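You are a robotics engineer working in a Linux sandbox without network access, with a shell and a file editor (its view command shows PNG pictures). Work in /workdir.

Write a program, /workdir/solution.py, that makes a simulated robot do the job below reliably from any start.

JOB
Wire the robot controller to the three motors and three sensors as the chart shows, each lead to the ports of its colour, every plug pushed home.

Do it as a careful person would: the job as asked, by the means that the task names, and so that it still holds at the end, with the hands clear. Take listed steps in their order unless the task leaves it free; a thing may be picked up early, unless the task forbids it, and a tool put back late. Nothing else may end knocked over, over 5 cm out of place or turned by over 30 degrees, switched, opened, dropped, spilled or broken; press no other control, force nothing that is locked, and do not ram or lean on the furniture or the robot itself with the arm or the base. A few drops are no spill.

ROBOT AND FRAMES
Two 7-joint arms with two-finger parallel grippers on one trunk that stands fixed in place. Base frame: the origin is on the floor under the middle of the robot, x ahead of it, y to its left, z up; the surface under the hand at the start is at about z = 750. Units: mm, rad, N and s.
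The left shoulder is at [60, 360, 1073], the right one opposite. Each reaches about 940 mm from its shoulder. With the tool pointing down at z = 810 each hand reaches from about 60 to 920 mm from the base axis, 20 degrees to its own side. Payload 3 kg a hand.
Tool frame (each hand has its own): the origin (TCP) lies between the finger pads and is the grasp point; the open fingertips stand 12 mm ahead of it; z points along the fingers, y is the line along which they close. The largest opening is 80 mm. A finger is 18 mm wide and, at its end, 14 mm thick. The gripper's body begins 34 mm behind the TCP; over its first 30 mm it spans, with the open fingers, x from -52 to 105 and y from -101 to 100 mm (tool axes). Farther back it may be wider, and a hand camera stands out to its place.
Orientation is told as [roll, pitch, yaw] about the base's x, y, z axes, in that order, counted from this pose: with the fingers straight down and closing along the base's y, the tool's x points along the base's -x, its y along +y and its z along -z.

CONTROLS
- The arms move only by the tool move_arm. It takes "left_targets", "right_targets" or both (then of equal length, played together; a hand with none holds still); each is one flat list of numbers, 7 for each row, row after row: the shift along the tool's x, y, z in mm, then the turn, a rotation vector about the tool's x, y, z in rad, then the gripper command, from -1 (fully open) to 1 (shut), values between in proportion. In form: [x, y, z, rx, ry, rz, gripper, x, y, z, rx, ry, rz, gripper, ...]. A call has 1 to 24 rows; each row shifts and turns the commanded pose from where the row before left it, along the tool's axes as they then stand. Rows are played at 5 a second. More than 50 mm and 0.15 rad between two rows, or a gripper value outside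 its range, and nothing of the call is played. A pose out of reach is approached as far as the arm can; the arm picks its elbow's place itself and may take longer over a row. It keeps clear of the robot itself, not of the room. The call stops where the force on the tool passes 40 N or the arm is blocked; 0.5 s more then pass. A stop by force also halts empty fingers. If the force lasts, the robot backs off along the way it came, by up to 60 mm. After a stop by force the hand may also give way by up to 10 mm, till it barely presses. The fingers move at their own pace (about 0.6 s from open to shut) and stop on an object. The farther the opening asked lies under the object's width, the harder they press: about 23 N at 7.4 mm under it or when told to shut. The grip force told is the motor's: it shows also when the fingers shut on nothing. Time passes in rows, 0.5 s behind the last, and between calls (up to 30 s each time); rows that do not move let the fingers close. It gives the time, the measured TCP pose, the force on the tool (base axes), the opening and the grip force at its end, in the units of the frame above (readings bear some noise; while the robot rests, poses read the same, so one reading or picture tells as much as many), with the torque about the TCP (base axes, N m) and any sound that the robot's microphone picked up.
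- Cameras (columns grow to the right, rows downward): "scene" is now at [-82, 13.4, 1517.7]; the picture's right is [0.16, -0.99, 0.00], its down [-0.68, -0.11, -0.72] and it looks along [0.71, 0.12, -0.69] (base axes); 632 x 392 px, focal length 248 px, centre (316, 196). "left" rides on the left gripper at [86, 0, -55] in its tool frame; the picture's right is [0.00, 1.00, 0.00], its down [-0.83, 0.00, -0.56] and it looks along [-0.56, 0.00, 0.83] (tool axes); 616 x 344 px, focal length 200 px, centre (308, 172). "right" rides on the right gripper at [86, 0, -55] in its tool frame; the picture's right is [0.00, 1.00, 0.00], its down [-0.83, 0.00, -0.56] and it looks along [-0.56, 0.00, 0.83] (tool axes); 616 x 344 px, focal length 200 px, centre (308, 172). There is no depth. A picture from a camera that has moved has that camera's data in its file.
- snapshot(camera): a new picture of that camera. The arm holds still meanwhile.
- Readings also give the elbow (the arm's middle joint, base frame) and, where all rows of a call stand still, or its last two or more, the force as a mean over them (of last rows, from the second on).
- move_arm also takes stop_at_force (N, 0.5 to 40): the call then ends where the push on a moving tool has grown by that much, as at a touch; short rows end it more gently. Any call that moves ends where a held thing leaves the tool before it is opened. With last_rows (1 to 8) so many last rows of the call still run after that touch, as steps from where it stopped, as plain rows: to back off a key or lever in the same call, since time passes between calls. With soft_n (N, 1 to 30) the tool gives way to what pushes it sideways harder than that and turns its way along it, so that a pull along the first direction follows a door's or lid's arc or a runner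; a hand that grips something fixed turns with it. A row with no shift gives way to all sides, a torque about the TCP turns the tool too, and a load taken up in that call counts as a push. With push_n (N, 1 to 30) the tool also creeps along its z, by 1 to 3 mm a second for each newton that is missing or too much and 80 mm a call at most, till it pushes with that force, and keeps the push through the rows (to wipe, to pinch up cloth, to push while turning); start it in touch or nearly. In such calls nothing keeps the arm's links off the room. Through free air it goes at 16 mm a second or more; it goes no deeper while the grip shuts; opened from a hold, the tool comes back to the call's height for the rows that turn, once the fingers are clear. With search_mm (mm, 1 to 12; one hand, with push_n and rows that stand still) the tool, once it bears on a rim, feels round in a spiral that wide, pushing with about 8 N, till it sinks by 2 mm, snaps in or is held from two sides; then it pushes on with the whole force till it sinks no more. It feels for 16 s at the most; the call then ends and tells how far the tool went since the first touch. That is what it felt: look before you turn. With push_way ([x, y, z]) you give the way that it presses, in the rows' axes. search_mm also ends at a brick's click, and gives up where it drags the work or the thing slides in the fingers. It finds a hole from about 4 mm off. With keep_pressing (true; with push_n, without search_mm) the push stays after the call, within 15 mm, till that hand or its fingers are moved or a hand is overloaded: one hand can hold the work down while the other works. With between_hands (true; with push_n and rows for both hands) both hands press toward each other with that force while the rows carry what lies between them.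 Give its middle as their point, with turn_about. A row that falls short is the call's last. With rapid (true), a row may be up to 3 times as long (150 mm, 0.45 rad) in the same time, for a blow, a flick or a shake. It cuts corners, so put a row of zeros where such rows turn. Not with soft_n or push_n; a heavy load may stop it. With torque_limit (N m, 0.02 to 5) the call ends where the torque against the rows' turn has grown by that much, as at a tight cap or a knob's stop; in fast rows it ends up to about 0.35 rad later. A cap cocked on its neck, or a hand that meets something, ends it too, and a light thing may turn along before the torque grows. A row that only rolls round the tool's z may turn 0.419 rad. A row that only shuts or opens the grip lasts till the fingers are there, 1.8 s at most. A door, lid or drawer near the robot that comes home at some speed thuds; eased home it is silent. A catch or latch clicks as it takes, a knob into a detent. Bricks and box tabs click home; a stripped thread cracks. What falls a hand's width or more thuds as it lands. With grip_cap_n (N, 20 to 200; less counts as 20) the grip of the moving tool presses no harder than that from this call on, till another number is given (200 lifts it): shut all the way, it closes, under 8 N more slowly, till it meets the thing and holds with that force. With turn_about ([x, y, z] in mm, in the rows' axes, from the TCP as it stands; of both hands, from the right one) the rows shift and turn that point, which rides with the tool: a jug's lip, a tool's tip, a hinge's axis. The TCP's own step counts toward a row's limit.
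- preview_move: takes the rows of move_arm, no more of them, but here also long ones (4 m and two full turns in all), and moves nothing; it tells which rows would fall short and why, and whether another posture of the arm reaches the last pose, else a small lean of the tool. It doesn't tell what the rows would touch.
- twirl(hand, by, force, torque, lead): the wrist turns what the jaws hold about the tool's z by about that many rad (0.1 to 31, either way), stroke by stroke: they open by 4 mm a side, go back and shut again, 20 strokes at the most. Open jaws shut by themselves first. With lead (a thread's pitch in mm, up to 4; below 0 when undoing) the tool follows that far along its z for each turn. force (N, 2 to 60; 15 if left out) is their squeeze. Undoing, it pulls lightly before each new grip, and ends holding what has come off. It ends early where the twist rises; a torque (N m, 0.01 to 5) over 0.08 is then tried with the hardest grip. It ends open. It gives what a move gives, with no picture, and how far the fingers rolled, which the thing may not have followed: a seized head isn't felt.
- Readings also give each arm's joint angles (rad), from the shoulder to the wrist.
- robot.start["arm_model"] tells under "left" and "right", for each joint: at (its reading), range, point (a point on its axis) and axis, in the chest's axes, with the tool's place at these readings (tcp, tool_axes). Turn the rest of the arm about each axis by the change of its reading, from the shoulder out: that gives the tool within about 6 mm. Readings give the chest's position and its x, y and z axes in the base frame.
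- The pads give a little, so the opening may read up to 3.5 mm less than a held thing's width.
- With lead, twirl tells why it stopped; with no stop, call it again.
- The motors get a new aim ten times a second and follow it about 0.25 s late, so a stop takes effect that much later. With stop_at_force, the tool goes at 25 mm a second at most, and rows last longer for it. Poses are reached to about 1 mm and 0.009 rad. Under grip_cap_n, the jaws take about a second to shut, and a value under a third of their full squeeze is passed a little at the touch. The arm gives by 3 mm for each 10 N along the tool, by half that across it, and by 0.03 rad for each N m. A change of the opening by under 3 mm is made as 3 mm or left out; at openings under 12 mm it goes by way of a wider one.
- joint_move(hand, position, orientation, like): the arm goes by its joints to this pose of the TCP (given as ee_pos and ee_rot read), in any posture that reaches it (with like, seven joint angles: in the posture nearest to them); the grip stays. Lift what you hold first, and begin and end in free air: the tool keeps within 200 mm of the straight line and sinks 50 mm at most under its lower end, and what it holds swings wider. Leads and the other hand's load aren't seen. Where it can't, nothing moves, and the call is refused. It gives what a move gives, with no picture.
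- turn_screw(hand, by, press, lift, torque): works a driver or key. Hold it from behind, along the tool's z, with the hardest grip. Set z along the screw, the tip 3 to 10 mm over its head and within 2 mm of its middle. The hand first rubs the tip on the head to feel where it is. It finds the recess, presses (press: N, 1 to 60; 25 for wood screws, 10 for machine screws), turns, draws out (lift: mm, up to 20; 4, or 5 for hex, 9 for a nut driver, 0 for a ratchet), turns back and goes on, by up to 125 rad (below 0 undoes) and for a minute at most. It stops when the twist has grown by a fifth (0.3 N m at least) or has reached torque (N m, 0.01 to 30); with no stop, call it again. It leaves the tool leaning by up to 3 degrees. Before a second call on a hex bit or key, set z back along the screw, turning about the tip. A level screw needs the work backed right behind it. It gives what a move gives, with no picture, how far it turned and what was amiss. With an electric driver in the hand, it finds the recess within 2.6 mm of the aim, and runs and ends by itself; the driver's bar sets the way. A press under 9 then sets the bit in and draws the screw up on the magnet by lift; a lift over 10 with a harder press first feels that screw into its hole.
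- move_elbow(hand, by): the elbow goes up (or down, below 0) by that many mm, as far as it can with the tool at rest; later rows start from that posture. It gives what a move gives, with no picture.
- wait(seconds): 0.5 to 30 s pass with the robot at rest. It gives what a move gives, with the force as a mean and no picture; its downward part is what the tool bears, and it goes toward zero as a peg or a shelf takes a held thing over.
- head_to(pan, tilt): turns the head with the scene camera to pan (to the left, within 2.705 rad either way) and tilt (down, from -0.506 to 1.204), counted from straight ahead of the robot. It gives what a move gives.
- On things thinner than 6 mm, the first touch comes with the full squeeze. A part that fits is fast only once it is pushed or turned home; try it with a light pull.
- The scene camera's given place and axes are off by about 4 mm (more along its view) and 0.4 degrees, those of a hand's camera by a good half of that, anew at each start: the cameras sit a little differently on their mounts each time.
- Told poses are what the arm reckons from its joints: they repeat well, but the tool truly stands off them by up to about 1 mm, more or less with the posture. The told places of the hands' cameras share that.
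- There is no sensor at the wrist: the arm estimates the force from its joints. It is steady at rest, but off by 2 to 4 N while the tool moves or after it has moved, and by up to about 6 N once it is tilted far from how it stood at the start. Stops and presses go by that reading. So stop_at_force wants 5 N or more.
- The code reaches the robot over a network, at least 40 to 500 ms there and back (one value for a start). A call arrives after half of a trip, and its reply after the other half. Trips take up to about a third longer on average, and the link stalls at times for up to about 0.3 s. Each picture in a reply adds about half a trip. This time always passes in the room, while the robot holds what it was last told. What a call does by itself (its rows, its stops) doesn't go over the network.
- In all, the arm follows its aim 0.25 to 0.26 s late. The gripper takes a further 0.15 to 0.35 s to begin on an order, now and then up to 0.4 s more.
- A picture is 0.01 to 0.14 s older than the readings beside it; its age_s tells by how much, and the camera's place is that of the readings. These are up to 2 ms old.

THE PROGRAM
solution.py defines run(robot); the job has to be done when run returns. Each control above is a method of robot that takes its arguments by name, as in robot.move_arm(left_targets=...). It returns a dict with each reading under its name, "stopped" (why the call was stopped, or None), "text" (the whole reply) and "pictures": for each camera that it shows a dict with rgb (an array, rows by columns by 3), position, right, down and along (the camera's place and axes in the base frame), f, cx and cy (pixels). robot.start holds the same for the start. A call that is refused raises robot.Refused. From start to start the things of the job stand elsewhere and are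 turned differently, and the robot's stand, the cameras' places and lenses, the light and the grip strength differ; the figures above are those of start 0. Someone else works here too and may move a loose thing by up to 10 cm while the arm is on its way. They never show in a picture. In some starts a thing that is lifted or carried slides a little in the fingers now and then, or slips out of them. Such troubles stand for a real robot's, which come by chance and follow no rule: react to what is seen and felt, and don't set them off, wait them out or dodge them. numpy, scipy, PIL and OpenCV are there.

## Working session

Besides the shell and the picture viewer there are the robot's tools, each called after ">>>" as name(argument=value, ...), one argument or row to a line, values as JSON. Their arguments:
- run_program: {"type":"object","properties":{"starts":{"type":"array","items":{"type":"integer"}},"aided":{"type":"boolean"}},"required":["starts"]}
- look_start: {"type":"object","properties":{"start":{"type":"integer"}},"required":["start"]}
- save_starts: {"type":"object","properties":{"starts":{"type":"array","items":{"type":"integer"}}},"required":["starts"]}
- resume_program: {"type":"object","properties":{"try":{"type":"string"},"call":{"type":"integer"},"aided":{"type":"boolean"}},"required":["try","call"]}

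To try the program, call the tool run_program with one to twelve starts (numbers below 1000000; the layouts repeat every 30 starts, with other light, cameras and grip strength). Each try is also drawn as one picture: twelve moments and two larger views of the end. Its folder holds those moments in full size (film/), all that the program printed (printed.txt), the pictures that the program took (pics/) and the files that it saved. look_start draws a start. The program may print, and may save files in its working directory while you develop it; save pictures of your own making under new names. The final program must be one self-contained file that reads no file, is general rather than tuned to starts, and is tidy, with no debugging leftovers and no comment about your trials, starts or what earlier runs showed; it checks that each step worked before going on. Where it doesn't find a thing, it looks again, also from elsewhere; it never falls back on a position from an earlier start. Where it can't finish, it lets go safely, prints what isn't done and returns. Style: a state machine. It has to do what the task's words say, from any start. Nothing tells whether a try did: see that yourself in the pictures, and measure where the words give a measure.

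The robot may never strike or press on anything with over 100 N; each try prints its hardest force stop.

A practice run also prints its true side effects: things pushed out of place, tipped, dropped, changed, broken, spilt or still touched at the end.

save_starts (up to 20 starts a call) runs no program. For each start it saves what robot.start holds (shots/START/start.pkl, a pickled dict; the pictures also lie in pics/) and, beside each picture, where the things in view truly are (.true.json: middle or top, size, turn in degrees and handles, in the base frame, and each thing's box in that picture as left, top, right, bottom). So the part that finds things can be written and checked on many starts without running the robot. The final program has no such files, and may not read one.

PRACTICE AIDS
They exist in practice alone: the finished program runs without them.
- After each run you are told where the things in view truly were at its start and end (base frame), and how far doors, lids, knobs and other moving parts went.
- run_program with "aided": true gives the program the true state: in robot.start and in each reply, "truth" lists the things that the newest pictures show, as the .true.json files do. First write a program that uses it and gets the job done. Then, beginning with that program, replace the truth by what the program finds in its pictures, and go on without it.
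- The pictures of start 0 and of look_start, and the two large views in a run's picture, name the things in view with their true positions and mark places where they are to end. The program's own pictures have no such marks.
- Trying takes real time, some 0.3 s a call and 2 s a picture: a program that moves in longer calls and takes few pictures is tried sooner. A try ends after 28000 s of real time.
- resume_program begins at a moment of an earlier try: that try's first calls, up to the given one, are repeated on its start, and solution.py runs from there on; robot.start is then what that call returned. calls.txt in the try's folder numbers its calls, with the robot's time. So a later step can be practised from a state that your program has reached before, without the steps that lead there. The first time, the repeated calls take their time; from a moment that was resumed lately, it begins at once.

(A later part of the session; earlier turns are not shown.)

>>> run_program(
  starts=[0,2,4,5,12,13,17,18,22,24,25,28],
  aided=true,
)

```text
start 0: the program ran to its end; ended at 1212 s after 610 calls; force stops 1, the hardest at 40 N; side effects: none; picture: runs/018_start0/film.png
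truly, at the start (base frame, mm): red motor lead middle [607.0, 486.0, 753.0]; red motor plug middle [732.0, 463.0, 757.0], turned -111.0 degrees; red motor plug middle [717.0, 422.0, 757.0], turned -111.0 degrees; yellow motor lead middle [563.0, 355.0, 753.0]; yellow motor plug middle [685.0, 322.0, 757.0], turned -115.0 degrees; yellow motor plug middle [667.0, 282.0, 757.0], turned -115.0 degrees; blue motor lead middle [557.0, 213.0, 753.0]; blue motor plug middle [680.0, 180.0, 757.0], turned -115.0 degrees; blue motor plug middle [661.0, 140.0, 757.0], turned -115.0 degrees; red sensor lead middle [618.0, 26.0, 753.0]; red sensor plug middle [731.0, 85.0, 757.0], turned -73.0 degrees; red sensor plug middle [744.0, 43.0, 757.0], turned -73.0 degrees; yellow sensor lead middle [577.0, -117.0, 756.0]; yellow sensor plug middle [688.0, -56.0, 758.0], turned -66.0 degrees; yellow sensor plug middle [701.0, -93.0, 758.0], turned -70.0 degrees; blue sensor lead middle [579.0, -112.0, 754.0]
truly, at the end (base frame, mm): red motor lead middle [675.0, 318.0, 776.0]; red motor plug middle [780.0, 446.0, 795.0], turned -90.0 degrees; red motor plug middle [780.0, 191.0, 795.0], turned -90.0 degrees; yellow motor lead middle [669.0, 264.0, 774.0]; yellow motor plug middle [780.0, 370.0, 795.0], turned -90.0 degrees; yellow motor plug middle [780.0, 157.0, 795.0], turned -90.0 degrees; blue motor lead middle [664.0, 210.0, 774.0]; blue motor plug middle [780.0, 296.0, 795.0], turned -90.0 degrees; blue motor plug middle [780.0, 123.0, 795.0], turned -90.0 degrees; red sensor lead middle [674.0, -34.0, 774.0]; red sensor plug middle [780.0, 89.0, 795.0], turned -90.0 degrees; red sensor plug middle [780.0, -159.0, 795.0], turned -90.0 degrees; yellow sensor lead middle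 [663.0, -29.0, 771.0]; yellow sensor plug middle [780.0, 55.0, 795.0], turned -90.0 degrees; yellow sensor plug middle [780.0, -84.0, 795.0], turned -90.0 degrees; blue sensor lead middle [708.0, -113.0, 784.0]
0:bsC+ 1:bsD+ 2:ymD+ 3:bmD+ 4:bmC+ 5:ymC~+ 6:rmC+ 7:MV:rmD gra/ 8:MV:rmD> 9:rmD+ 10:rsC+ 11:ysD~+ 12:MV:rsD> 13:ysC+ 14:rsD+ fin

start 2: the program ran to its end; ended at 1851 s after 1074 calls; force stops 0; side effects: none; picture: runs/018_start2/film.png
truly, at the start (base frame, mm): red motor lead middle [525.0, 314.0, 754.0]; red motor plug middle [654.0, 339.0, 757.0], turned -92.0 degrees; red motor plug middle [646.0, 292.0, 758.0], turned -86.0 degrees; yellow motor lead middle [558.0, 252.0, 754.0]; yellow motor plug middle [682.0, 234.0, 757.0], turned -108.0 degrees; yellow motor plug middle [671.0, 191.0, 757.0], turned -110.0 degrees; blue motor lead middle [571.0, 5.0, 757.0]; blue motor plug middle [670.0, 87.0, 757.0], turned -57.0 degrees; blue motor plug middle [686.0, 51.0, 759.0], turned -57.0 degrees; red sensor lead middle [529.0, -55.0, 755.0]; red sensor plug middle [643.0, 8.0, 758.0], turned -70.0 degrees; red sensor plug middle [657.0, -48.0, 758.0], turned -76.0 degrees; yellow sensor lead middle [621.0, -37.0, 754.0]; yellow sensor plug middle [748.0, -46.0, 757.0], turned -106.0 degrees; yellow sensor plug middle [737.0, -88.0, 757.0], turned -105.0 degrees; blue sensor lead middle [564.0, -279.0, 753.0]
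truly, at the end (base frame, mm): red motor lead middle [677.0, 250.0, 775.0]; red motor plug middle [780.0, 395.0, 795.0], turned -87.0 degrees; red motor plug middle [780.0, 142.0, 795.0], turned -93.0 degrees; yellow motor lead middle [669.0, 221.0, 775.0]; yellow motor plug middle [780.0, 321.0, 795.0], turned -90.0 degrees; yellow motor plug middle [780.0, 107.0, 795.0], turned -90.0 degrees; blue motor lead middle [678.0, 121.0, 775.0]; blue motor plug middle [780.0, 246.0, 795.0], turned -90.0 degrees; blue motor plug middle [780.0, 71.0, 795.0], turned -87.0 degrees; red sensor lead middle [674.0, -86.0, 776.0]; red sensor plug middle [780.0, 38.0, 795.0], turned -89.0 degrees; red sensor plug middle [780.0, -209.0, 796.0], turned -91.0 degrees; yellow sensor lead middle [668.0, -35.0, 772.0]; yellow sensor plug middle [780.0, 5.0, 795.0], turned -91.0 degrees; yellow sensor plug middle [780.0, -134.0, 795.0], turned -90.0 degrees; blue sensor lead middle [675.0, -157.0, 775.0]
0:ysD+ 1:rmC+ 2:rmD+ 3:ysC+ 4:PRESS:rmD rel 5:ymD+ 6:bsC+ 7:bsD gra car ins put/ 8:bmC~+ 9:bmD+ 10:bsD+ 11:rsD+ 12:rsC~+ 13:ymC~ gra/ 14:MV:ymC gra/ 15:MV:ymC> (pop) 16:rmC+ 17:PRESS:rmD rel 18:PRESS:ymD rel 19:PRESS:bmD rel 20:PRESS:rmC rel 21:PRESS:bmC rel 22:PRESS:rsC rel 23:PRESS:ysC rel 24:PRESS:ysC rel 25:PRESS:bsC rel 26:PRESS:ysD rel 27:PRESS:rsD rel 28:PRESS:bsD rel 29:ymC~+ fin

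start 4: the program ran to its end; ended at 1106 s after 540 calls; force stops 0; side effects: none; picture: runs/018_start4/film.png
truly, at the start (base frame, mm): red motor lead middle [612.0, 271.0, 753.0]; red motor plug middle [733.0, 310.0, 757.0], turned -82.0 degrees; red motor plug middle [739.0, 267.0, 757.0], turned -82.0 degrees; yellow motor lead middle [552.0, 170.0, 753.0]; yellow motor plug middle [676.0, 195.0, 757.0], turned -89.0 degrees; yellow motor plug middle [677.0, 151.0, 757.0], turned -89.0 degrees; blue motor lead middle [557.0, 3.0, 753.0]; blue motor plug middle [676.0, 43.0, 757.0], turned -82.0 degrees; blue motor plug middle [684.0, 0.0, 757.0], turned -83.0 degrees; red sensor lead middle [539.0, -52.0, 755.0]; red sensor plug middle [665.0, -77.0, 757.0], turned -109.0 degrees; red sensor plug middle [653.0, -93.0, 757.0], turned -95.0 degrees; yellow sensor lead middle [479.0, -105.0, 753.0]; yellow sensor plug middle [607.0, -110.0, 757.0], turned -102.0 degrees; yellow sensor plug middle [597.0, -153.0, 757.0], turned -102.0 degrees; blue sensor lead middle [538.0, -354.0, 753.0]
truly, at the end (base frame, mm): red motor lead middle [676.0, 203.0, 777.0]; red motor plug middle [780.0, 345.0, 795.0], turned -88.0 degrees; red motor plug middle [780.0, 92.0, 795.0], turned -92.0 degrees; yellow motor lead middle [669.0, 169.0, 773.0]; yellow motor plug middle [780.0, 271.0, 795.0], turned -90.0 degrees; yellow motor plug middle [780.0, 57.0, 795.0], turned -90.0 degrees; blue motor lead middle [663.0, 109.0, 775.0]; blue motor plug middle [780.0, 195.0, 795.0], turned -90.0 degrees; blue motor plug middle [779.0, 22.0, 795.0], turned -89.0 degrees; red sensor lead middle [673.0, -135.0, 777.0]; red sensor plug middle [780.0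, -11.0, 795.0], turned -90.0 degrees; red sensor plug middle [780.0, -260.0, 795.0], turned -89.0 degrees; yellow sensor lead middle [661.0, -119.0, 772.0]; yellow sensor plug middle [780.0, -45.0, 795.0], turned -90.0 degrees; yellow sensor plug middle [780.0, -184.0, 795.0], turned -90.0 degrees; blue sensor lead middle [674.0, -207.0, 778.0]
0:ysD+ 1:rmC+ 2:bsD+ 3:rmD+ 4:ymD+ 5:bmD+ 6:bmC+ 7:rsC~+ 8:rsD~+ 9:MV:ysC> 10:MV:ysC> 11:ysC+ 12:bsC+ 13:ymC~ gra/ 14:ymC+ fin

start 5: the program ran to its end; ended at 1483 s after 870 calls; force stops 0; side effects: none; picture: runs/018_start5/film.png
truly, at the start (base frame, mm): red motor lead middle [609.0, 519.0, 753.0]; red motor plug middle [729.0, 479.0, 757.0], turned -119.0 degrees; red motor plug middle [708.0, 440.0, 757.0], turned -119.0 degrees; yellow motor lead middle [543.0, 282.0, 753.0]; yellow motor plug middle [669.0, 298.0, 757.0], turned -93.0 degrees; yellow motor plug middle [667.0, 254.0, 757.0], turned -93.0 degrees; blue motor lead middle [536.0, 135.0, 753.0]; blue motor plug middle [656.0, 175.0, 757.0], turned -82.0 degrees; blue motor plug middle [663.0, 132.0, 757.0], turned -82.0 degrees; red sensor lead middle [591.0, 60.0, 753.0]; red sensor plug middle [720.0, 65.0, 757.0], turned -96.0 degrees; red sensor plug middle [711.0, 22.0, 757.0], turned -92.0 degrees; yellow sensor lead middle [511.0, -2.0, 754.0]; yellow sensor plug middle [618.0, 63.0, 758.0], turned -74.0 degrees; yellow sensor plug middle [645.0, -5.0, 757.0], turned -84.0 degrees; blue sensor lead middle [545.0, -115.0, 753.0]
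truly, at the end (base frame, mm): red motor lead middle [675.0, 318.0, 778.0]; red motor plug middle [780.0, 446.0, 795.0], turned -90.0 degrees; red motor plug middle [780.0, 191.0, 795.0], turned -91.0 degrees; yellow motor lead middle [669.0, 264.0, 773.0]; yellow motor plug middle [780.0, 157.0, 795.0], turned -90.0 degrees; blue motor lead middle [663.0, 211.0, 773.0]; blue motor plug middle [780.0, 296.0, 795.0], turned -90.0 degrees; blue motor plug middle [780.0, 123.0, 795.0], turned -90.0 degrees; red sensor lead middle [673.0, -31.0, 773.0]; red sensor plug middle [780.0, 89.0, 794.0], turned -89.0 degrees; red sensor plug middle [780.0, -158.0, 795.0], turned -92.0 degrees; yellow sensor lead middle [661.0, -20.0, 772.0]; yellow sensor plug middle [780.0, 55.0, 795.0], turned -90.0 degrees; yellow sensor plug middle [780.0, -84.0, 795.0], turned -90.0 degrees; blue sensor lead middle [675.0, -106.0, 778.0]; blue sensor plug middle [780.0, 21.0, 795.0], turned -90.0 degrees
0:rsD+ 1:rsC gra car (pop) ins rel 2:PRESS:rsC rel 3:PRESS:rsC rel 4:PRESS:rsC rel 5:PRESS:rsD rel 6:ymD+ 7:bmD+ 8:ymC+ 9:bmC+ 10:rmC+ 11:bsD+ 12:ysC~ gra car ins put/ 13:ysD+ 14:bsC~+ 15:MV:rmD gra/ 16:MV:rmD> 17:rmD+ 18:ysC~ gra/ 19:ysC~ gra/ 20:ysC~ gra/ 21:ysC~ gra/ 22:ysC~ gra/ 23:MV:ysC~> 24:MV:ysC> 25:ysC+ fin

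start 12: the program ran to its end; ended at 2816 s after 1776 calls; force stops 0; side effects: none; picture: runs/018_start12/film.png
truly, at the start (base frame, mm): red motor lead middle [579.0, 378.0, 753.0]; red motor plug middle [696.0, 330.0, 757.0], turned -123.0 degrees; red motor plug middle [673.0, 293.0, 757.0], turned -123.0 degrees; yellow motor lead middle [513.0, 55.0, 757.0]; yellow motor plug middle [597.0, 150.0, 758.0], turned 145.0 degrees; yellow motor plug middle [615.0, 116.0, 758.0], turned 110.0 degrees; blue motor lead middle [572.0, 64.0, 753.0]; blue motor plug middle [697.0, 43.0, 757.0], turned -109.0 degrees; blue motor plug middle [682.0, 2.0, 757.0], turned -109.0 degrees; red sensor lead middle [529.0, -157.0, 753.0]; red sensor plug middle [643.0, -100.0, 757.0], turned -73.0 degrees; red sensor plug middle [655.0, -142.0, 757.0], turned -73.0 degrees; yellow sensor lead middle [503.0, -280.0, 753.0]; yellow sensor plug middle [610.0, -211.0, 757.0], turned -67.0 degrees; yellow sensor plug middle [627.0, -252.0, 757.0], turned -67.0 degrees; blue sensor lead middle [535.0, -358.0, 753.0]
truly, at the end (base frame, mm): red motor lead middle [623.0, 168.0, 776.0]; red motor plug middle [730.0, 295.0, 795.0], turned -90.0 degrees; red motor plug middle [730.0, 41.0, 795.0], turned -90.0 degrees; yellow motor lead middle [636.0, 111.0, 786.0]; yellow motor plug middle [730.0, 220.0, 795.0], turned 91.0 degrees; yellow motor plug middle [730.0, 7.0, 795.0], turned 89.0 degrees; blue motor lead middle [613.0, 60.0, 774.0]; blue motor plug middle [730.0, 145.0, 796.0], turned -89.0 degrees; blue motor plug middle [729.0, -27.0, 796.0], turned -92.0 degrees; red sensor lead middle [623.0, -185.0, 778.0]; red sensor plug middle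 [730.0, -61.0, 795.0], turned -90.0 degrees; red sensor plug middle [730.0, -309.0, 795.0], turned -91.0 degrees; yellow sensor lead middle [610.0, -162.0, 772.0]; yellow sensor plug middle [730.0, -95.0, 796.0], turned -90.0 degrees; yellow sensor plug middle [730.0, -234.0, 795.0], turned -91.0 degrees; blue sensor lead middle [624.0, -257.0, 780.0]
Not done: the red motor lead at the controller is not pushed home.
Not done: the blue motor lead at the controller is not pushed home.
Not done: the yellow sensor lead at the controller is not pushed home.
Not done: the blue sensor lead at the controller is not pushed home.
0:rsD+ 1:rsC+ 2:bsD+ 3:bmD+ 4:bmC+ 5:ymD+ 6:rmC+ 7:ysC+ 8:ysD~+ 9:MV:rmD> 10:rmD+ 11:MV:bsC> 12:bsC+ 13:MV:ymC~> (pop) 14:rmD+ 15:PRESS:rmD rel 16:PRESS:ymD rel 17:PRESS:bmD rel 18:PRESS:rmC rel 19:PRESS:rmC rel 20:PRESS:bmC rel 21:PRESS:bmC rel 22:PRESS:bmC rel 23:PRESS:rsC rel 24:PRESS:ysC rel 25:PRESS:ysC rel 26:PRESS:ysC rel 27:PRESS:bsC rel 28:PRESS:bsC rel 29:PRESS:bsC rel 30:PRESS:ysD rel 31:PRESS:ysD rel 32:PRESS:rsD rel 33:PRESS:bsD rel 34:MV:ymC> (pop) 35:ymC+ 36:PRESS:ymD rel 37:PRESS:bmD rel 38:PRESS:rmC rel 39:PRESS:ymC rel 40:PRESS:ymC rel 41:PRESS:rsC rel 42:PRESS:ysD rel 43:PRESS:rsD rel 44:PRESS:rsD rel 45:PRESS:bsD rel 46:rmD+ fin

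start 13: the program ran to its end; ended at 1424 s after 798 calls; force stops 3, the hardest at 40 N; side effects: none; picture: runs/018_start13/film.png
truly, at the start (base frame, mm): red motor lead middle [470.0, 406.0, 753.0]; red motor plug middle [593.0, 438.0, 757.0], turned -85.0 degrees; red motor plug middle [596.0, 394.0, 757.0], turned -85.0 degrees; yellow motor lead middle [499.0, 219.0, 753.0]; yellow motor plug middle [606.0, 287.0, 757.0], turned -67.0 degrees; yellow motor plug middle [623.0, 247.0, 757.0], turned -67.0 degrees; blue motor lead middle [433.0, 183.0, 755.0]; blue motor plug middle [558.0, 173.0, 758.0], turned -105.0 degrees; blue motor plug middle [549.0, 130.0, 757.0], turned -106.0 degrees; red sensor lead middle [492.0, 100.0, 753.0]; red sensor plug middle [610.0, 57.0, 757.0], turned -121.0 degrees; red sensor plug middle [591.0, 18.0, 757.0], turned -120.0 degrees; yellow sensor lead middle [515.0, -153.0, 754.0]; yellow sensor plug middle [604.0, -68.0, 757.0], turned -63.0 degrees; yellow sensor plug middle [645.0, -115.0, 757.0], turned -66.0 degrees; blue sensor lead middle [431.0, -211.0, 753.0]
truly, at the end (base frame, mm): red motor lead middle [578.0, 305.0, 778.0]; red motor plug middle [680.0, 446.0, 795.0], turned -90.0 degrees; red motor plug middle [680.0, 190.0, 795.0], turned -89.0 degrees; yellow motor lead middle [570.0, 268.0, 774.0]; yellow motor plug middle [680.0, 371.0, 795.0], turned -90.0 degrees; yellow motor plug middle [680.0, 157.0, 795.0], turned -92.0 degrees; blue motor lead middle [563.0, 212.0, 775.0]; blue motor plug middle [680.0, 296.0, 795.0], turned -90.0 degrees; blue motor plug middle [680.0, 123.0, 795.0], turned -90.0 degrees; red sensor lead middle [577.0, -12.0, 774.0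]; red sensor plug middle [680.0, 88.0, 794.0], turned -89.0 degrees; red sensor plug middle [680.0, -158.0, 795.0], turned -93.0 degrees; yellow sensor lead middle [563.0, 5.0, 769.0]; yellow sensor plug middle [679.0, 55.0, 794.0], turned -89.0 degrees; yellow sensor plug middle [680.0, -83.0, 795.0], turned -93.0 degrees; blue sensor lead middle [574.0, -93.0, 777.0]
0:ysD+ 1:rmC+ 2:rmD+ 3:bsD gra car ins put/ 4:ymC+ 5:ymD+ 6:rsC+ 7:bsD~+ 8:bmD~+ 9:bsC~+ 10:bmC~ gra/ 11:bmC~+ 12:MV:ysC~> 13:MV:rsD> 14:rsD+ 15:MV:ysC gra/ 16:MV:ysC gra mov (pop)/ 17:ysC~+ 18:bsC~ gra/ 19:bsC gra/ 20:MV:bsC~ gra/ 21:MV:bsC~ gra/ 22:bsC~ gra/ 23:MV:bsC~> 24:MV:bsC> 25:bsC~ gra/ 26:bsC~ gra/ 27:bsC~ gra/ (thud) 28:bsC+ fin

start 17: the program ran to its end; ended at 3044 s after 1905 calls; force stops 1, the hardest at 41 N; side effects: none; picture: runs/018_start17/film.png
truly, at the start (base frame, mm): red motor lead middle [562.0, 300.0, 753.0]; red motor plug middle [673.0, 363.0, 757.0], turned -70.0 degrees; red motor plug middle [687.0, 322.0, 757.0], turned -70.0 degrees; yellow motor lead middle [590.0, 154.0, 753.0]; yellow motor plug middle [697.0, 222.0, 757.0], turned -68.0 degrees; yellow motor plug middle [714.0, 181.0, 757.0], turned -68.0 degrees; blue motor lead middle [571.0, 107.0, 757.0]; blue motor plug middle [693.0, 107.0, 757.0], turned -98.0 degrees; blue motor plug middle [687.0, 64.0, 757.0], turned -97.0 degrees; red sensor lead middle [483.0, 76.0, 754.0]; red sensor plug middle [601.0, 123.0, 758.0], turned -78.0 degrees; red sensor plug middle [611.0, 80.0, 757.0], turned -77.0 degrees; yellow sensor lead middle [487.0, -132.0, 753.0]; yellow sensor plug middle [612.0, -109.0, 757.0], turned -89.0 degrees; yellow sensor plug middle [613.0,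 -153.0, 757.0], turned -90.0 degrees; blue sensor lead middle [530.0, -219.0, 753.0]
truly, at the end (base frame, mm): red motor lead middle [624.0, 270.0, 776.0]; red motor plug middle [730.0, 395.0, 795.0], turned -88.0 degrees; red motor plug middle [729.0, 142.0, 794.0], turned -93.0 degrees; yellow motor lead middle [619.0, 213.0, 773.0]; yellow motor plug middle [730.0, 320.0, 795.0], turned -89.0 degrees; yellow motor plug middle [730.0, 107.0, 795.0], turned -90.0 degrees; blue motor lead middle [615.0, 172.0, 777.0]; blue motor plug middle [730.0, 245.0, 795.0], turned -89.0 degrees; blue motor plug middle [730.0, 73.0, 795.0], turned -90.0 degrees; red sensor lead middle [623.0, -85.0, 776.0]; red sensor plug middle [730.0, 38.0, 794.0], turned -89.0 degrees; red sensor plug middle [730.0, -209.0, 794.0], turned -91.0 degrees; yellow sensor lead middle [611.0, -63.0, 772.0]; yellow sensor plug middle [730.0, 5.0, 795.0], turned -91.0 degrees; yellow sensor plug middle [730.0, -134.0, 795.0], turned -90.0 degrees; blue sensor lead middle [625.0, -154.0, 775.0]
Not done: the red motor lead at the motor is not pushed home.
Not done: the red motor lead at the controller is not pushed home.
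Not done: the red sensor lead at the controller is not pushed home.
Not done: the yellow sensor lead at the controller is not pushed home.
Not done: the blue sensor lead at the controller is not pushed home.
Not done: the red sensor lead at the sensor is not pushed home.
0:bsD gra car ins put/ 1:rmC+ 2:rmD+ 3:ysC+ 4:ysD+ 5:bsC+ 6:bmC+ 7:bmD+ 8:rsD~+ 9:rsC gra car (pop) ins rel 10:PRESS:rmD rel 11:PRESS:rmD rel 12:PRESS:bmD rel 13:PRESS:rmC rel 14:PRESS:rmC rel 15:PRESS:rmC rel 16:PRESS:bmC rel 17:PRESS:rsC rel 18:PRESS:rsC rel 19:PRESS:rsC rel 20:PRESS:ysC rel 21:PRESS:ysC rel 22:PRESS:ysC rel 23:PRESS:bsC rel 24:PRESS:bsC rel 25:PRESS:bsC rel 26:PRESS:ysD rel 27:PRESS:rsD rel 28:PRESS:rsD rel 29:PRESS:rsD rel 30:MV:ymC gra/ 31:MV:ymD> (pop) 32:MV:bmD> 33:PRESS:rmD rel 34:PRESS:bmC rel 35:PRESS:bmC rel 36:PRESS:ysD rel 37:bmD+ 38:MV:ymC gra (pop) mov/ 39:PRESS:bmD rel 40:PRESS:bmD rel 41:PRESS:ysD rel 42:ymC+ 43:ymD~+ 44:MV:bmC> 45:bmC+ 46:MV:bsD> 47:bsD gra car ins put/ 48:bsD~+ fin

start 18: the program ran to its end; ended at 2153 s after 1262 calls; force stops 0; side effects: none; picture: runs/018_start18/film.png
truly, at the start (base frame, mm): red motor lead middle [472.0, 351.0, 753.0]; red motor plug middle [602.0, 349.0, 757.0], turned -94.0 degrees; red motor plug middle [590.0, 328.0, 757.0], turned -89.0 degrees; yellow motor lead middle [552.0, 268.0, 753.0]; yellow motor plug middle [678.0, 270.0, 757.0], turned -95.0 degrees; yellow motor plug middle [674.0, 226.0, 757.0], turned -100.0 degrees; blue motor lead middle [526.0, 97.0, 753.0]; blue motor plug middle [640.0, 152.0, 757.0], turned -74.0 degrees; blue motor plug middle [652.0, 110.0, 757.0], turned -74.0 degrees; red sensor lead middle [628.0, 131.0, 759.0]; red sensor plug middle [747.0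, 92.0, 757.0], turned -117.0 degrees; red sensor plug middle [727.0, 53.0, 757.0], turned -117.0 degrees; yellow sensor lead middle [529.0, -45.0, 753.0]; yellow sensor plug middle [653.0, -17.0, 757.0], turned -87.0 degrees; yellow sensor plug middle [655.0, -61.0, 757.0], turned -87.0 degrees; blue sensor lead middle [501.0, -213.0, 753.0]
truly, at the end (base frame, mm): red motor lead middle [675.0, 269.0, 776.0]; red motor plug middle [780.0, 396.0, 795.0], turned -89.0 degrees; red motor plug middle [780.0, 141.0, 794.0], turned -90.0 degrees; yellow motor lead middle [669.0, 214.0, 775.0]; yellow motor plug middle [780.0, 321.0, 795.0], turned -90.0 degrees; yellow motor plug middle [780.0, 107.0, 795.0], turned -90.0 degrees; blue motor lead middle [664.0, 158.0, 772.0]; blue motor plug middle [780.0, 245.0, 795.0], turned -90.0 degrees; blue motor plug middle [780.0, 73.0, 794.0], turned -90.0 degrees; red sensor lead middle [671.0, -84.0, 779.0]; red sensor plug middle [780.0, 39.0, 794.0], turned -90.0 degrees; red sensor plug middle [780.0, -209.0, 795.0], turned -90.0 degrees; yellow sensor lead middle [661.0, -66.0, 771.0]; yellow sensor plug middle [780.0, 5.0, 795.0], turned -90.0 degrees; yellow sensor plug middle [780.0, -134.0, 794.0], turned -90.0 degrees; blue sensor lead middle [675.0, -156.0, 774.0]
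Not done: the red motor lead at the controller is not pushed home.
Not done: the red sensor lead at the controller is not pushed home.
0:ysD+ 1:ysC+ 2:bsC+ 3:bsD gra car ins put/ 4:rsD+ 5:bsD~+ 6:rsC+ 7:ymC+ 8:ymD+ 9:bmC+ 10:bmD+ 11:rmD~+ 12:rmC~ gra car (pop) ins rel 13:PRESS:rmD rel 14:PRESS:ymD rel 15:PRESS:bmD rel 16:PRESS:rmC rel 17:PRESS:rmC rel 18:PRESS:rmC rel 19:PRESS:ymC rel 20:PRESS:ymC rel 21:PRESS:ymC rel 22:PRESS:bmC rel 23:PRESS:rsC rel 24:PRESS:rsC rel 25:PRESS:rsC rel 26:PRESS:ysC rel 27:PRESS:bsC rel 28:PRESS:bsC rel 29:PRESS:ysD rel 30:PRESS:rsD rel 31:PRESS:rsD rel 32:PRESS:bsD rel fin

start 22: the program ran to its end; ended at 992 s after 482 calls; force stops 1, the hardest at 47 N; side effects: none; picture: runs/018_start22/film.png
truly, at the start (base frame, mm): red motor lead middle [583.0, 302.0, 753.0]; red motor plug middle [703.0, 343.0, 757.0], turned -81.0 degrees; red motor plug middle [710.0, 299.0, 757.0], turned -81.0 degrees; yellow motor lead middle [507.0, 224.0, 753.0]; yellow motor plug middle [630.0, 251.0, 757.0], turned -87.0 degrees; yellow motor plug middle [632.0, 207.0, 757.0], turned -87.0 degrees; blue motor lead middle [588.0, 94.0, 753.0]; blue motor plug middle [697.0, 158.0, 757.0], turned -70.0 degrees; blue motor plug middle [713.0, 117.0, 757.0], turned -70.0 degrees; red sensor lead middle [630.0, -39.0, 754.0]; red sensor plug middle [746.0, 11.0, 757.0], turned -74.0 degrees; red sensor plug middle [757.0, -28.0, 757.0], turned -76.0 degrees; yellow sensor lead middle [567.0, -35.0, 756.0]; yellow sensor plug middle [684.0, -81.0, 758.0], turned -117.0 degrees; yellow sensor plug middle [667.0, -114.0, 758.0], turned -118.0 degrees; blue sensor lead middle [534.0, -317.0, 753.0]
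truly, at the end (base frame, mm): red motor lead middle [675.0, 269.0, 776.0]; red motor plug middle [780.0, 396.0, 795.0], turned -90.0 degrees; red motor plug middle [780.0, 141.0, 795.0], turned -90.0 degrees; yellow motor lead middle [669.0, 213.0, 774.0]; yellow motor plug middle [780.0, 321.0, 795.0], turned -90.0 degrees; yellow motor plug middle [780.0, 107.0, 795.0], turned -90.0 degrees; blue motor lead middle [664.0, 158.0, 773.0]; blue motor plug middle [780.0, 245.0, 795.0], turned -90.0 degrees; blue motor plug middle [780.0, 72.0, 795.0], turned -90.0 degrees; red sensor lead middle [648.0, -81.0, 774.0]; red sensor plug middle [780.0, 38.0, 795.0], turned -89.0 degrees; red sensor plug middle [704.0, -243.0, 760.0], turned -116.0 degrees; yellow sensor lead middle [628.0, -145.0, 770.0]; yellow sensor plug middle [711.0, -154.0, 759.0], turned 93.0 degrees; yellow sensor plug middle [750.0, -142.0, 764.0], turned 101.0 degrees; blue sensor lead middle [673.0, -160.0, 784.0]
Not done: the yellow sensor lead at the controller is not pushed home.
Not done: the yellow sensor lead at the sensor is not pushed home.
Not done: the red sensor lead at the sensor is not pushed home.
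0:bsD+ 1:bmC+ 2:rsD+ 3:ymC+ 4:bmD+ 5:rmD+ 6:rmC+ 7:ymD+ 8:bsC~+ 9:ysD~+ 10:MV:rsC> 11:rsC+ 12:MV:ysC> (pop, pop) fin

start 24: the program ran to its end; ended at 3507 s after 1894 calls; force stops 0; side effects: none; picture: runs/018_start24/film.png
truly, at the start (base frame, mm): red motor lead middle [466.0, 296.0, 753.0]; red motor plug middle [581.0, 350.0, 757.0], turned -75.0 degrees; red motor plug middle [592.0, 308.0, 757.0], turned -75.0 degrees; yellow motor lead middle [505.0, 208.0, 753.0]; yellow motor plug middle [628.0, 243.0, 757.0], turned -78.0 degrees; yellow motor plug middle [630.0, 208.0, 757.0], turned -79.0 degrees; blue motor lead middle [526.0, 129.0, 753.0]; blue motor plug middle [652.0, 144.0, 757.0], turned -88.0 degrees; blue motor plug middle [649.0, 102.0, 757.0], turned -93.0 degrees; red sensor lead middle [446.0, -126.0, 753.0]; red sensor plug middle [534.0, -33.0, 757.0], turned -53.0 degrees; red sensor plug middle [560.0, -68.0, 757.0], turned -53.0 degrees; yellow sensor lead middle [509.0, -100.0, 759.0]; yellow sensor plug middle [633.0, -74.0, 757.0], turned -90.0 degrees; yellow sensor plug middle [633.0, -118.0, 757.0], turned -90.0 degrees; blue sensor lead middle [498.0, -309.0, 753.0]
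truly, at the end (base frame, mm): red motor lead middle [574.0, 216.0, 775.0]; red motor plug middle [680.0, 346.0, 795.0], turned -89.0 degrees; red motor plug middle [680.0, 91.0, 795.0], turned -90.0 degrees; yellow motor lead middle [578.0, 159.0, 772.0]; yellow motor plug middle [678.0, 269.0, 795.0], turned -85.0 degrees; yellow motor plug middle [679.0, 57.0, 794.0], turned -90.0 degrees; blue motor lead middle [585.0, 109.0, 770.0]; blue motor plug middle [679.0, 195.0, 796.0], turned -88.0 degrees; blue motor plug middle [680.0, 23.0, 795.0], turned -90.0 degrees; red sensor lead middle [572.0, -132.0, 781.0]; red sensor plug middle [680.0, -11.0, 795.0], turned -90.0 degrees; red sensor plug middle [680.0, -259.0, 796.0], turned -91.0 degrees; yellow sensor lead middle [561.0, -127.0, 777.0]; yellow sensor plug middle [680.0, -45.0, 796.0], turned -89.0 degrees; yellow sensor plug middle [680.0, -184.0, 796.0], turned -90.0 degrees; blue sensor lead middle [574.0, -206.0, 781.0]
Not done: the red motor lead at the motor is not pushed home.
Not done: the blue motor lead at the motor is not pushed home.
Not done: the yellow motor lead at the controller is not pushed home.
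Not done: the blue motor lead at the controller is not pushed home.
Not done: the red sensor lead at the controller is not pushed home.
Not done: the yellow sensor lead at the controller is not pushed home.
0:ysD+ 1:bmC+ 2:rsC gra car (pop) ins rel 3:PRESS:bmC rel 4:PRESS:rsC rel 5:PRESS:ysD rel 6:rmC+ 7:rmD+ 8:bsD+ 9:ymC~+ 10:bmD+ 11:rsD~+ 12:MV:ysC> 13:MV:ysC> 14:ysC+ 15:MV:bsC> 16:bsC+ 17:MV:ymD> 18:MV:ymD> (pop) 19:rmD+ 20:PRESS:rmD rel 21:PRESS:rmD rel 22:PRESS:bmD rel 23:PRESS:bmD rel 24:PRESS:bmD rel 25:PRESS:rmC rel 26:PRESS:ymC rel 27:PRESS:ymC rel 28:PRESS:ymC rel 29:PRESS:bmC rel 30:PRESS:bmC rel 31:PRESS:rsC rel 32:PRESS:rsC rel 33:PRESS:ysC rel 34:PRESS:ysC rel 35:PRESS:ysC rel 36:PRESS:bsC rel 37:PRESS:bsC rel 38:PRESS:ysD rel 39:PRESS:rsD rel 40:PRESS:bsD rel 41:MV:ymD> (pop) 42:ymD~+ 43:PRESS:rmD rel 44:PRESS:ymD rel 45:PRESS:bsC rel 46:PRESS:ysD rel 47:PRESS:rsD rel 48:PRESS:bsD rel 49:rmC~ gra/ 50:rmC~+ fin

start 25: the program ran to its end; ended at 984 s after 560 calls; force stops 0; side effects: none; picture: runs/018_start25/film.png
truly, at the start (base frame, mm): red motor lead middle [370.0, 115.0, 753.0]; red motor plug middle [476.0, 186.0, 757.0], turned -67.0 degrees; red motor plug middle [494.0, 145.0, 757.0], turned -67.0 degrees; yellow motor lead middle [508.0, 172.0, 757.0]; yellow motor plug middle [627.0, 129.0, 757.0], turned -122.0 degrees; yellow motor plug middle [603.0, 92.0, 757.0], turned -122.0 degrees; blue motor lead middle [448.0, -78.0, 753.0]; blue motor plug middle [574.0, -64.0, 757.0], turned -94.0 degrees; blue motor plug middle [571.0, -108.0, 757.0], turned -94.0 degrees; red sensor lead middle [531.0, -161.0, 753.0]; red sensor plug middle [656.0, -136.0, 757.0], turned -89.0 degrees; red sensor plug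 middle [657.0, -180.0, 757.0], turned -89.0 degrees; yellow sensor lead middle [430.0, -215.0, 753.0]; yellow sensor plug middle [558.0, -217.0, 757.0], turned -101.0 degrees; yellow sensor plug middle [550.0, -260.0, 757.0], turned -101.0 degrees; blue sensor lead middle [519.0, -472.0, 753.0]
truly, at the end (base frame, mm): red motor lead middle [575.0, 117.0, 777.0]; red motor plug middle [680.0, 246.0, 795.0], turned -90.0 degrees; red motor plug middle [680.0, -9.0, 795.0], turned -90.0 degrees; yellow motor lead middle [567.0, 62.0, 775.0]; yellow motor plug middle [680.0, 170.0, 795.0], turned -90.0 degrees; yellow motor plug middle [680.0, -43.0, 795.0], turned -91.0 degrees; blue motor lead middle [563.0, 11.0, 773.0]; blue motor plug middle [680.0, 95.0, 795.0], turned -90.0 degrees; blue motor plug middle [680.0, -77.0, 795.0], turned -90.0 degrees; red sensor lead middle [573.0, -235.0, 776.0]; red sensor plug middle [680.0, -111.0, 795.0], turned -90.0 degrees; red sensor plug middle [680.0, -359.0, 795.0], turned -90.0 degrees; yellow sensor lead middle [560.0, -215.0, 773.0]; yellow sensor plug middle [680.0, -145.0, 795.0], turned -90.0 degrees; yellow sensor plug middle [680.0, -284.0, 795.0], turned -90.0 degrees; blue sensor lead middle [628.0, -284.0, 783.0]
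0:rsC+ 1:ymD+ 2:ymC+ 3:ysC+ 4:ysD+ 5:bmD+ 6:bsD+ 7:bmC~+ 8:rmC~+ 9:rmD+ 10:MV:rsD> 11:MV:rsD> 12:rsD+ 13:MV:bsC> 14:bsC+ fin

start 28: the program ran to its end; ended at 2859 s after 1485 calls; force stops 3, the hardest at 43 N; side effects: none; picture: runs/018_start28/film.png
truly, at the start (base frame, mm): red motor lead middle [586.0, 294.0, 753.0]; red motor plug middle [707.0, 257.0, 757.0], turned -117.0 degrees; red motor plug middle [687.0, 218.0, 757.0], turned -117.0 degrees; yellow motor lead middle [532.0, 134.0, 753.0]; yellow motor plug middle [646.0, 77.0, 757.0], turned -127.0 degrees; yellow motor plug middle [619.0, 42.0, 757.0], turned -127.0 degrees; blue motor lead middle [593.0, 12.0, 753.0]; blue motor plug middle [710.0, -38.0, 757.0], turned -123.0 degrees; blue motor plug middle [685.0, -75.0, 757.0], turned -123.0 degrees; red sensor lead middle [607.0, -160.0, 753.0]; red sensor plug middle [734.0, -157.0, 757.0], turned -99.0 degrees; red sensor plug middle [727.0, -201.0, 757.0], turned -99.0 degrees; yellow sensor lead middle [527.0, -252.0, 753.0]; yellow sensor plug middle [645.0, -212.0, 757.0], turned -78.0 degrees; yellow sensor plug middle [650.0, -227.0, 757.0], turned -73.0 degrees; blue sensor lead middle [606.0, -318.0, 753.0]
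truly, at the end (base frame, mm): red motor lead middle [675.0, 120.0, 774.0]; red motor plug middle [780.0, 246.0, 795.0], turned -90.0 degrees; red motor plug middle [780.0, -8.0, 795.0], turned -92.0 degrees; yellow motor lead middle [676.0, 58.0, 771.0]; yellow motor plug middle [780.0, 172.0, 795.0], turned -93.0 degrees; yellow motor plug middle [780.0, -43.0, 795.0], turned -90.0 degrees; blue motor lead middle [663.0, 12.0, 775.0]; blue motor plug middle [780.0, 96.0, 795.0], turned -89.0 degrees; blue motor plug middle [780.0, -77.0, 795.0], turned -90.0 degrees; red sensor lead middle [697.0, -251.0, 791.0]; red sensor plug middle [780.0, -111.0, 795.0], turned 90.0 degrees; red sensor plug middle [780.0, -359.0, 795.0], turned 90.0 degrees; yellow sensor lead middle [697.0, -198.0, 778.0]; yellow sensor plug middle [780.0, -146.0, 795.0], turned 58.0 degrees; blue sensor lead middle [684.0, -308.0, 800.0]; blue sensor plug middle [780.0, -179.0, 795.0], turned -90.0 degrees
Not done: the red motor lead at the controller is not pushed home.
Not done: the blue motor lead at the controller is not pushed home.
Not done: the red sensor lead at the controller is not pushed home.
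0:bmC gra car (pop) (pop) ins rel 1:PRESS:bmC rel 2:rsC gra car (pop) ins rel 3:PRESS:bmC rel 4:PRESS:rsC rel 5:PRESS:rsC rel 6:PRESS:rsC rel 7:ymD+ 8:ymC+ 9:rmD+ 10:ysD~+ 11:bsC+ 12:MV:bsD> 13:bsD+ 14:ysC+ 15:rmC~+ 16:MV:bmD> 17:bmD~+ 18:MV:rsD gra/ 19:MV:rsD gra/ 20:MV:rsD> (pop, thud) 21:rsC+ 22:PRESS:rmD rel 23:PRESS:ymD rel 24:PRESS:bmD rel 25:PRESS:rmC rel 26:PRESS:rmC rel 27:PRESS:rmC rel 28:PRESS:ymC rel 29:PRESS:bmC rel 30:PRESS:ysC rel 31:PRESS:bsC rel 32:PRESS:ysD rel 33:PRESS:ysD rel 34:PRESS:ysD rel 35:PRESS:bsD rel 36:PRESS:bsD rel 37:PRESS:bsD rel 38:rsD~+ fin
```

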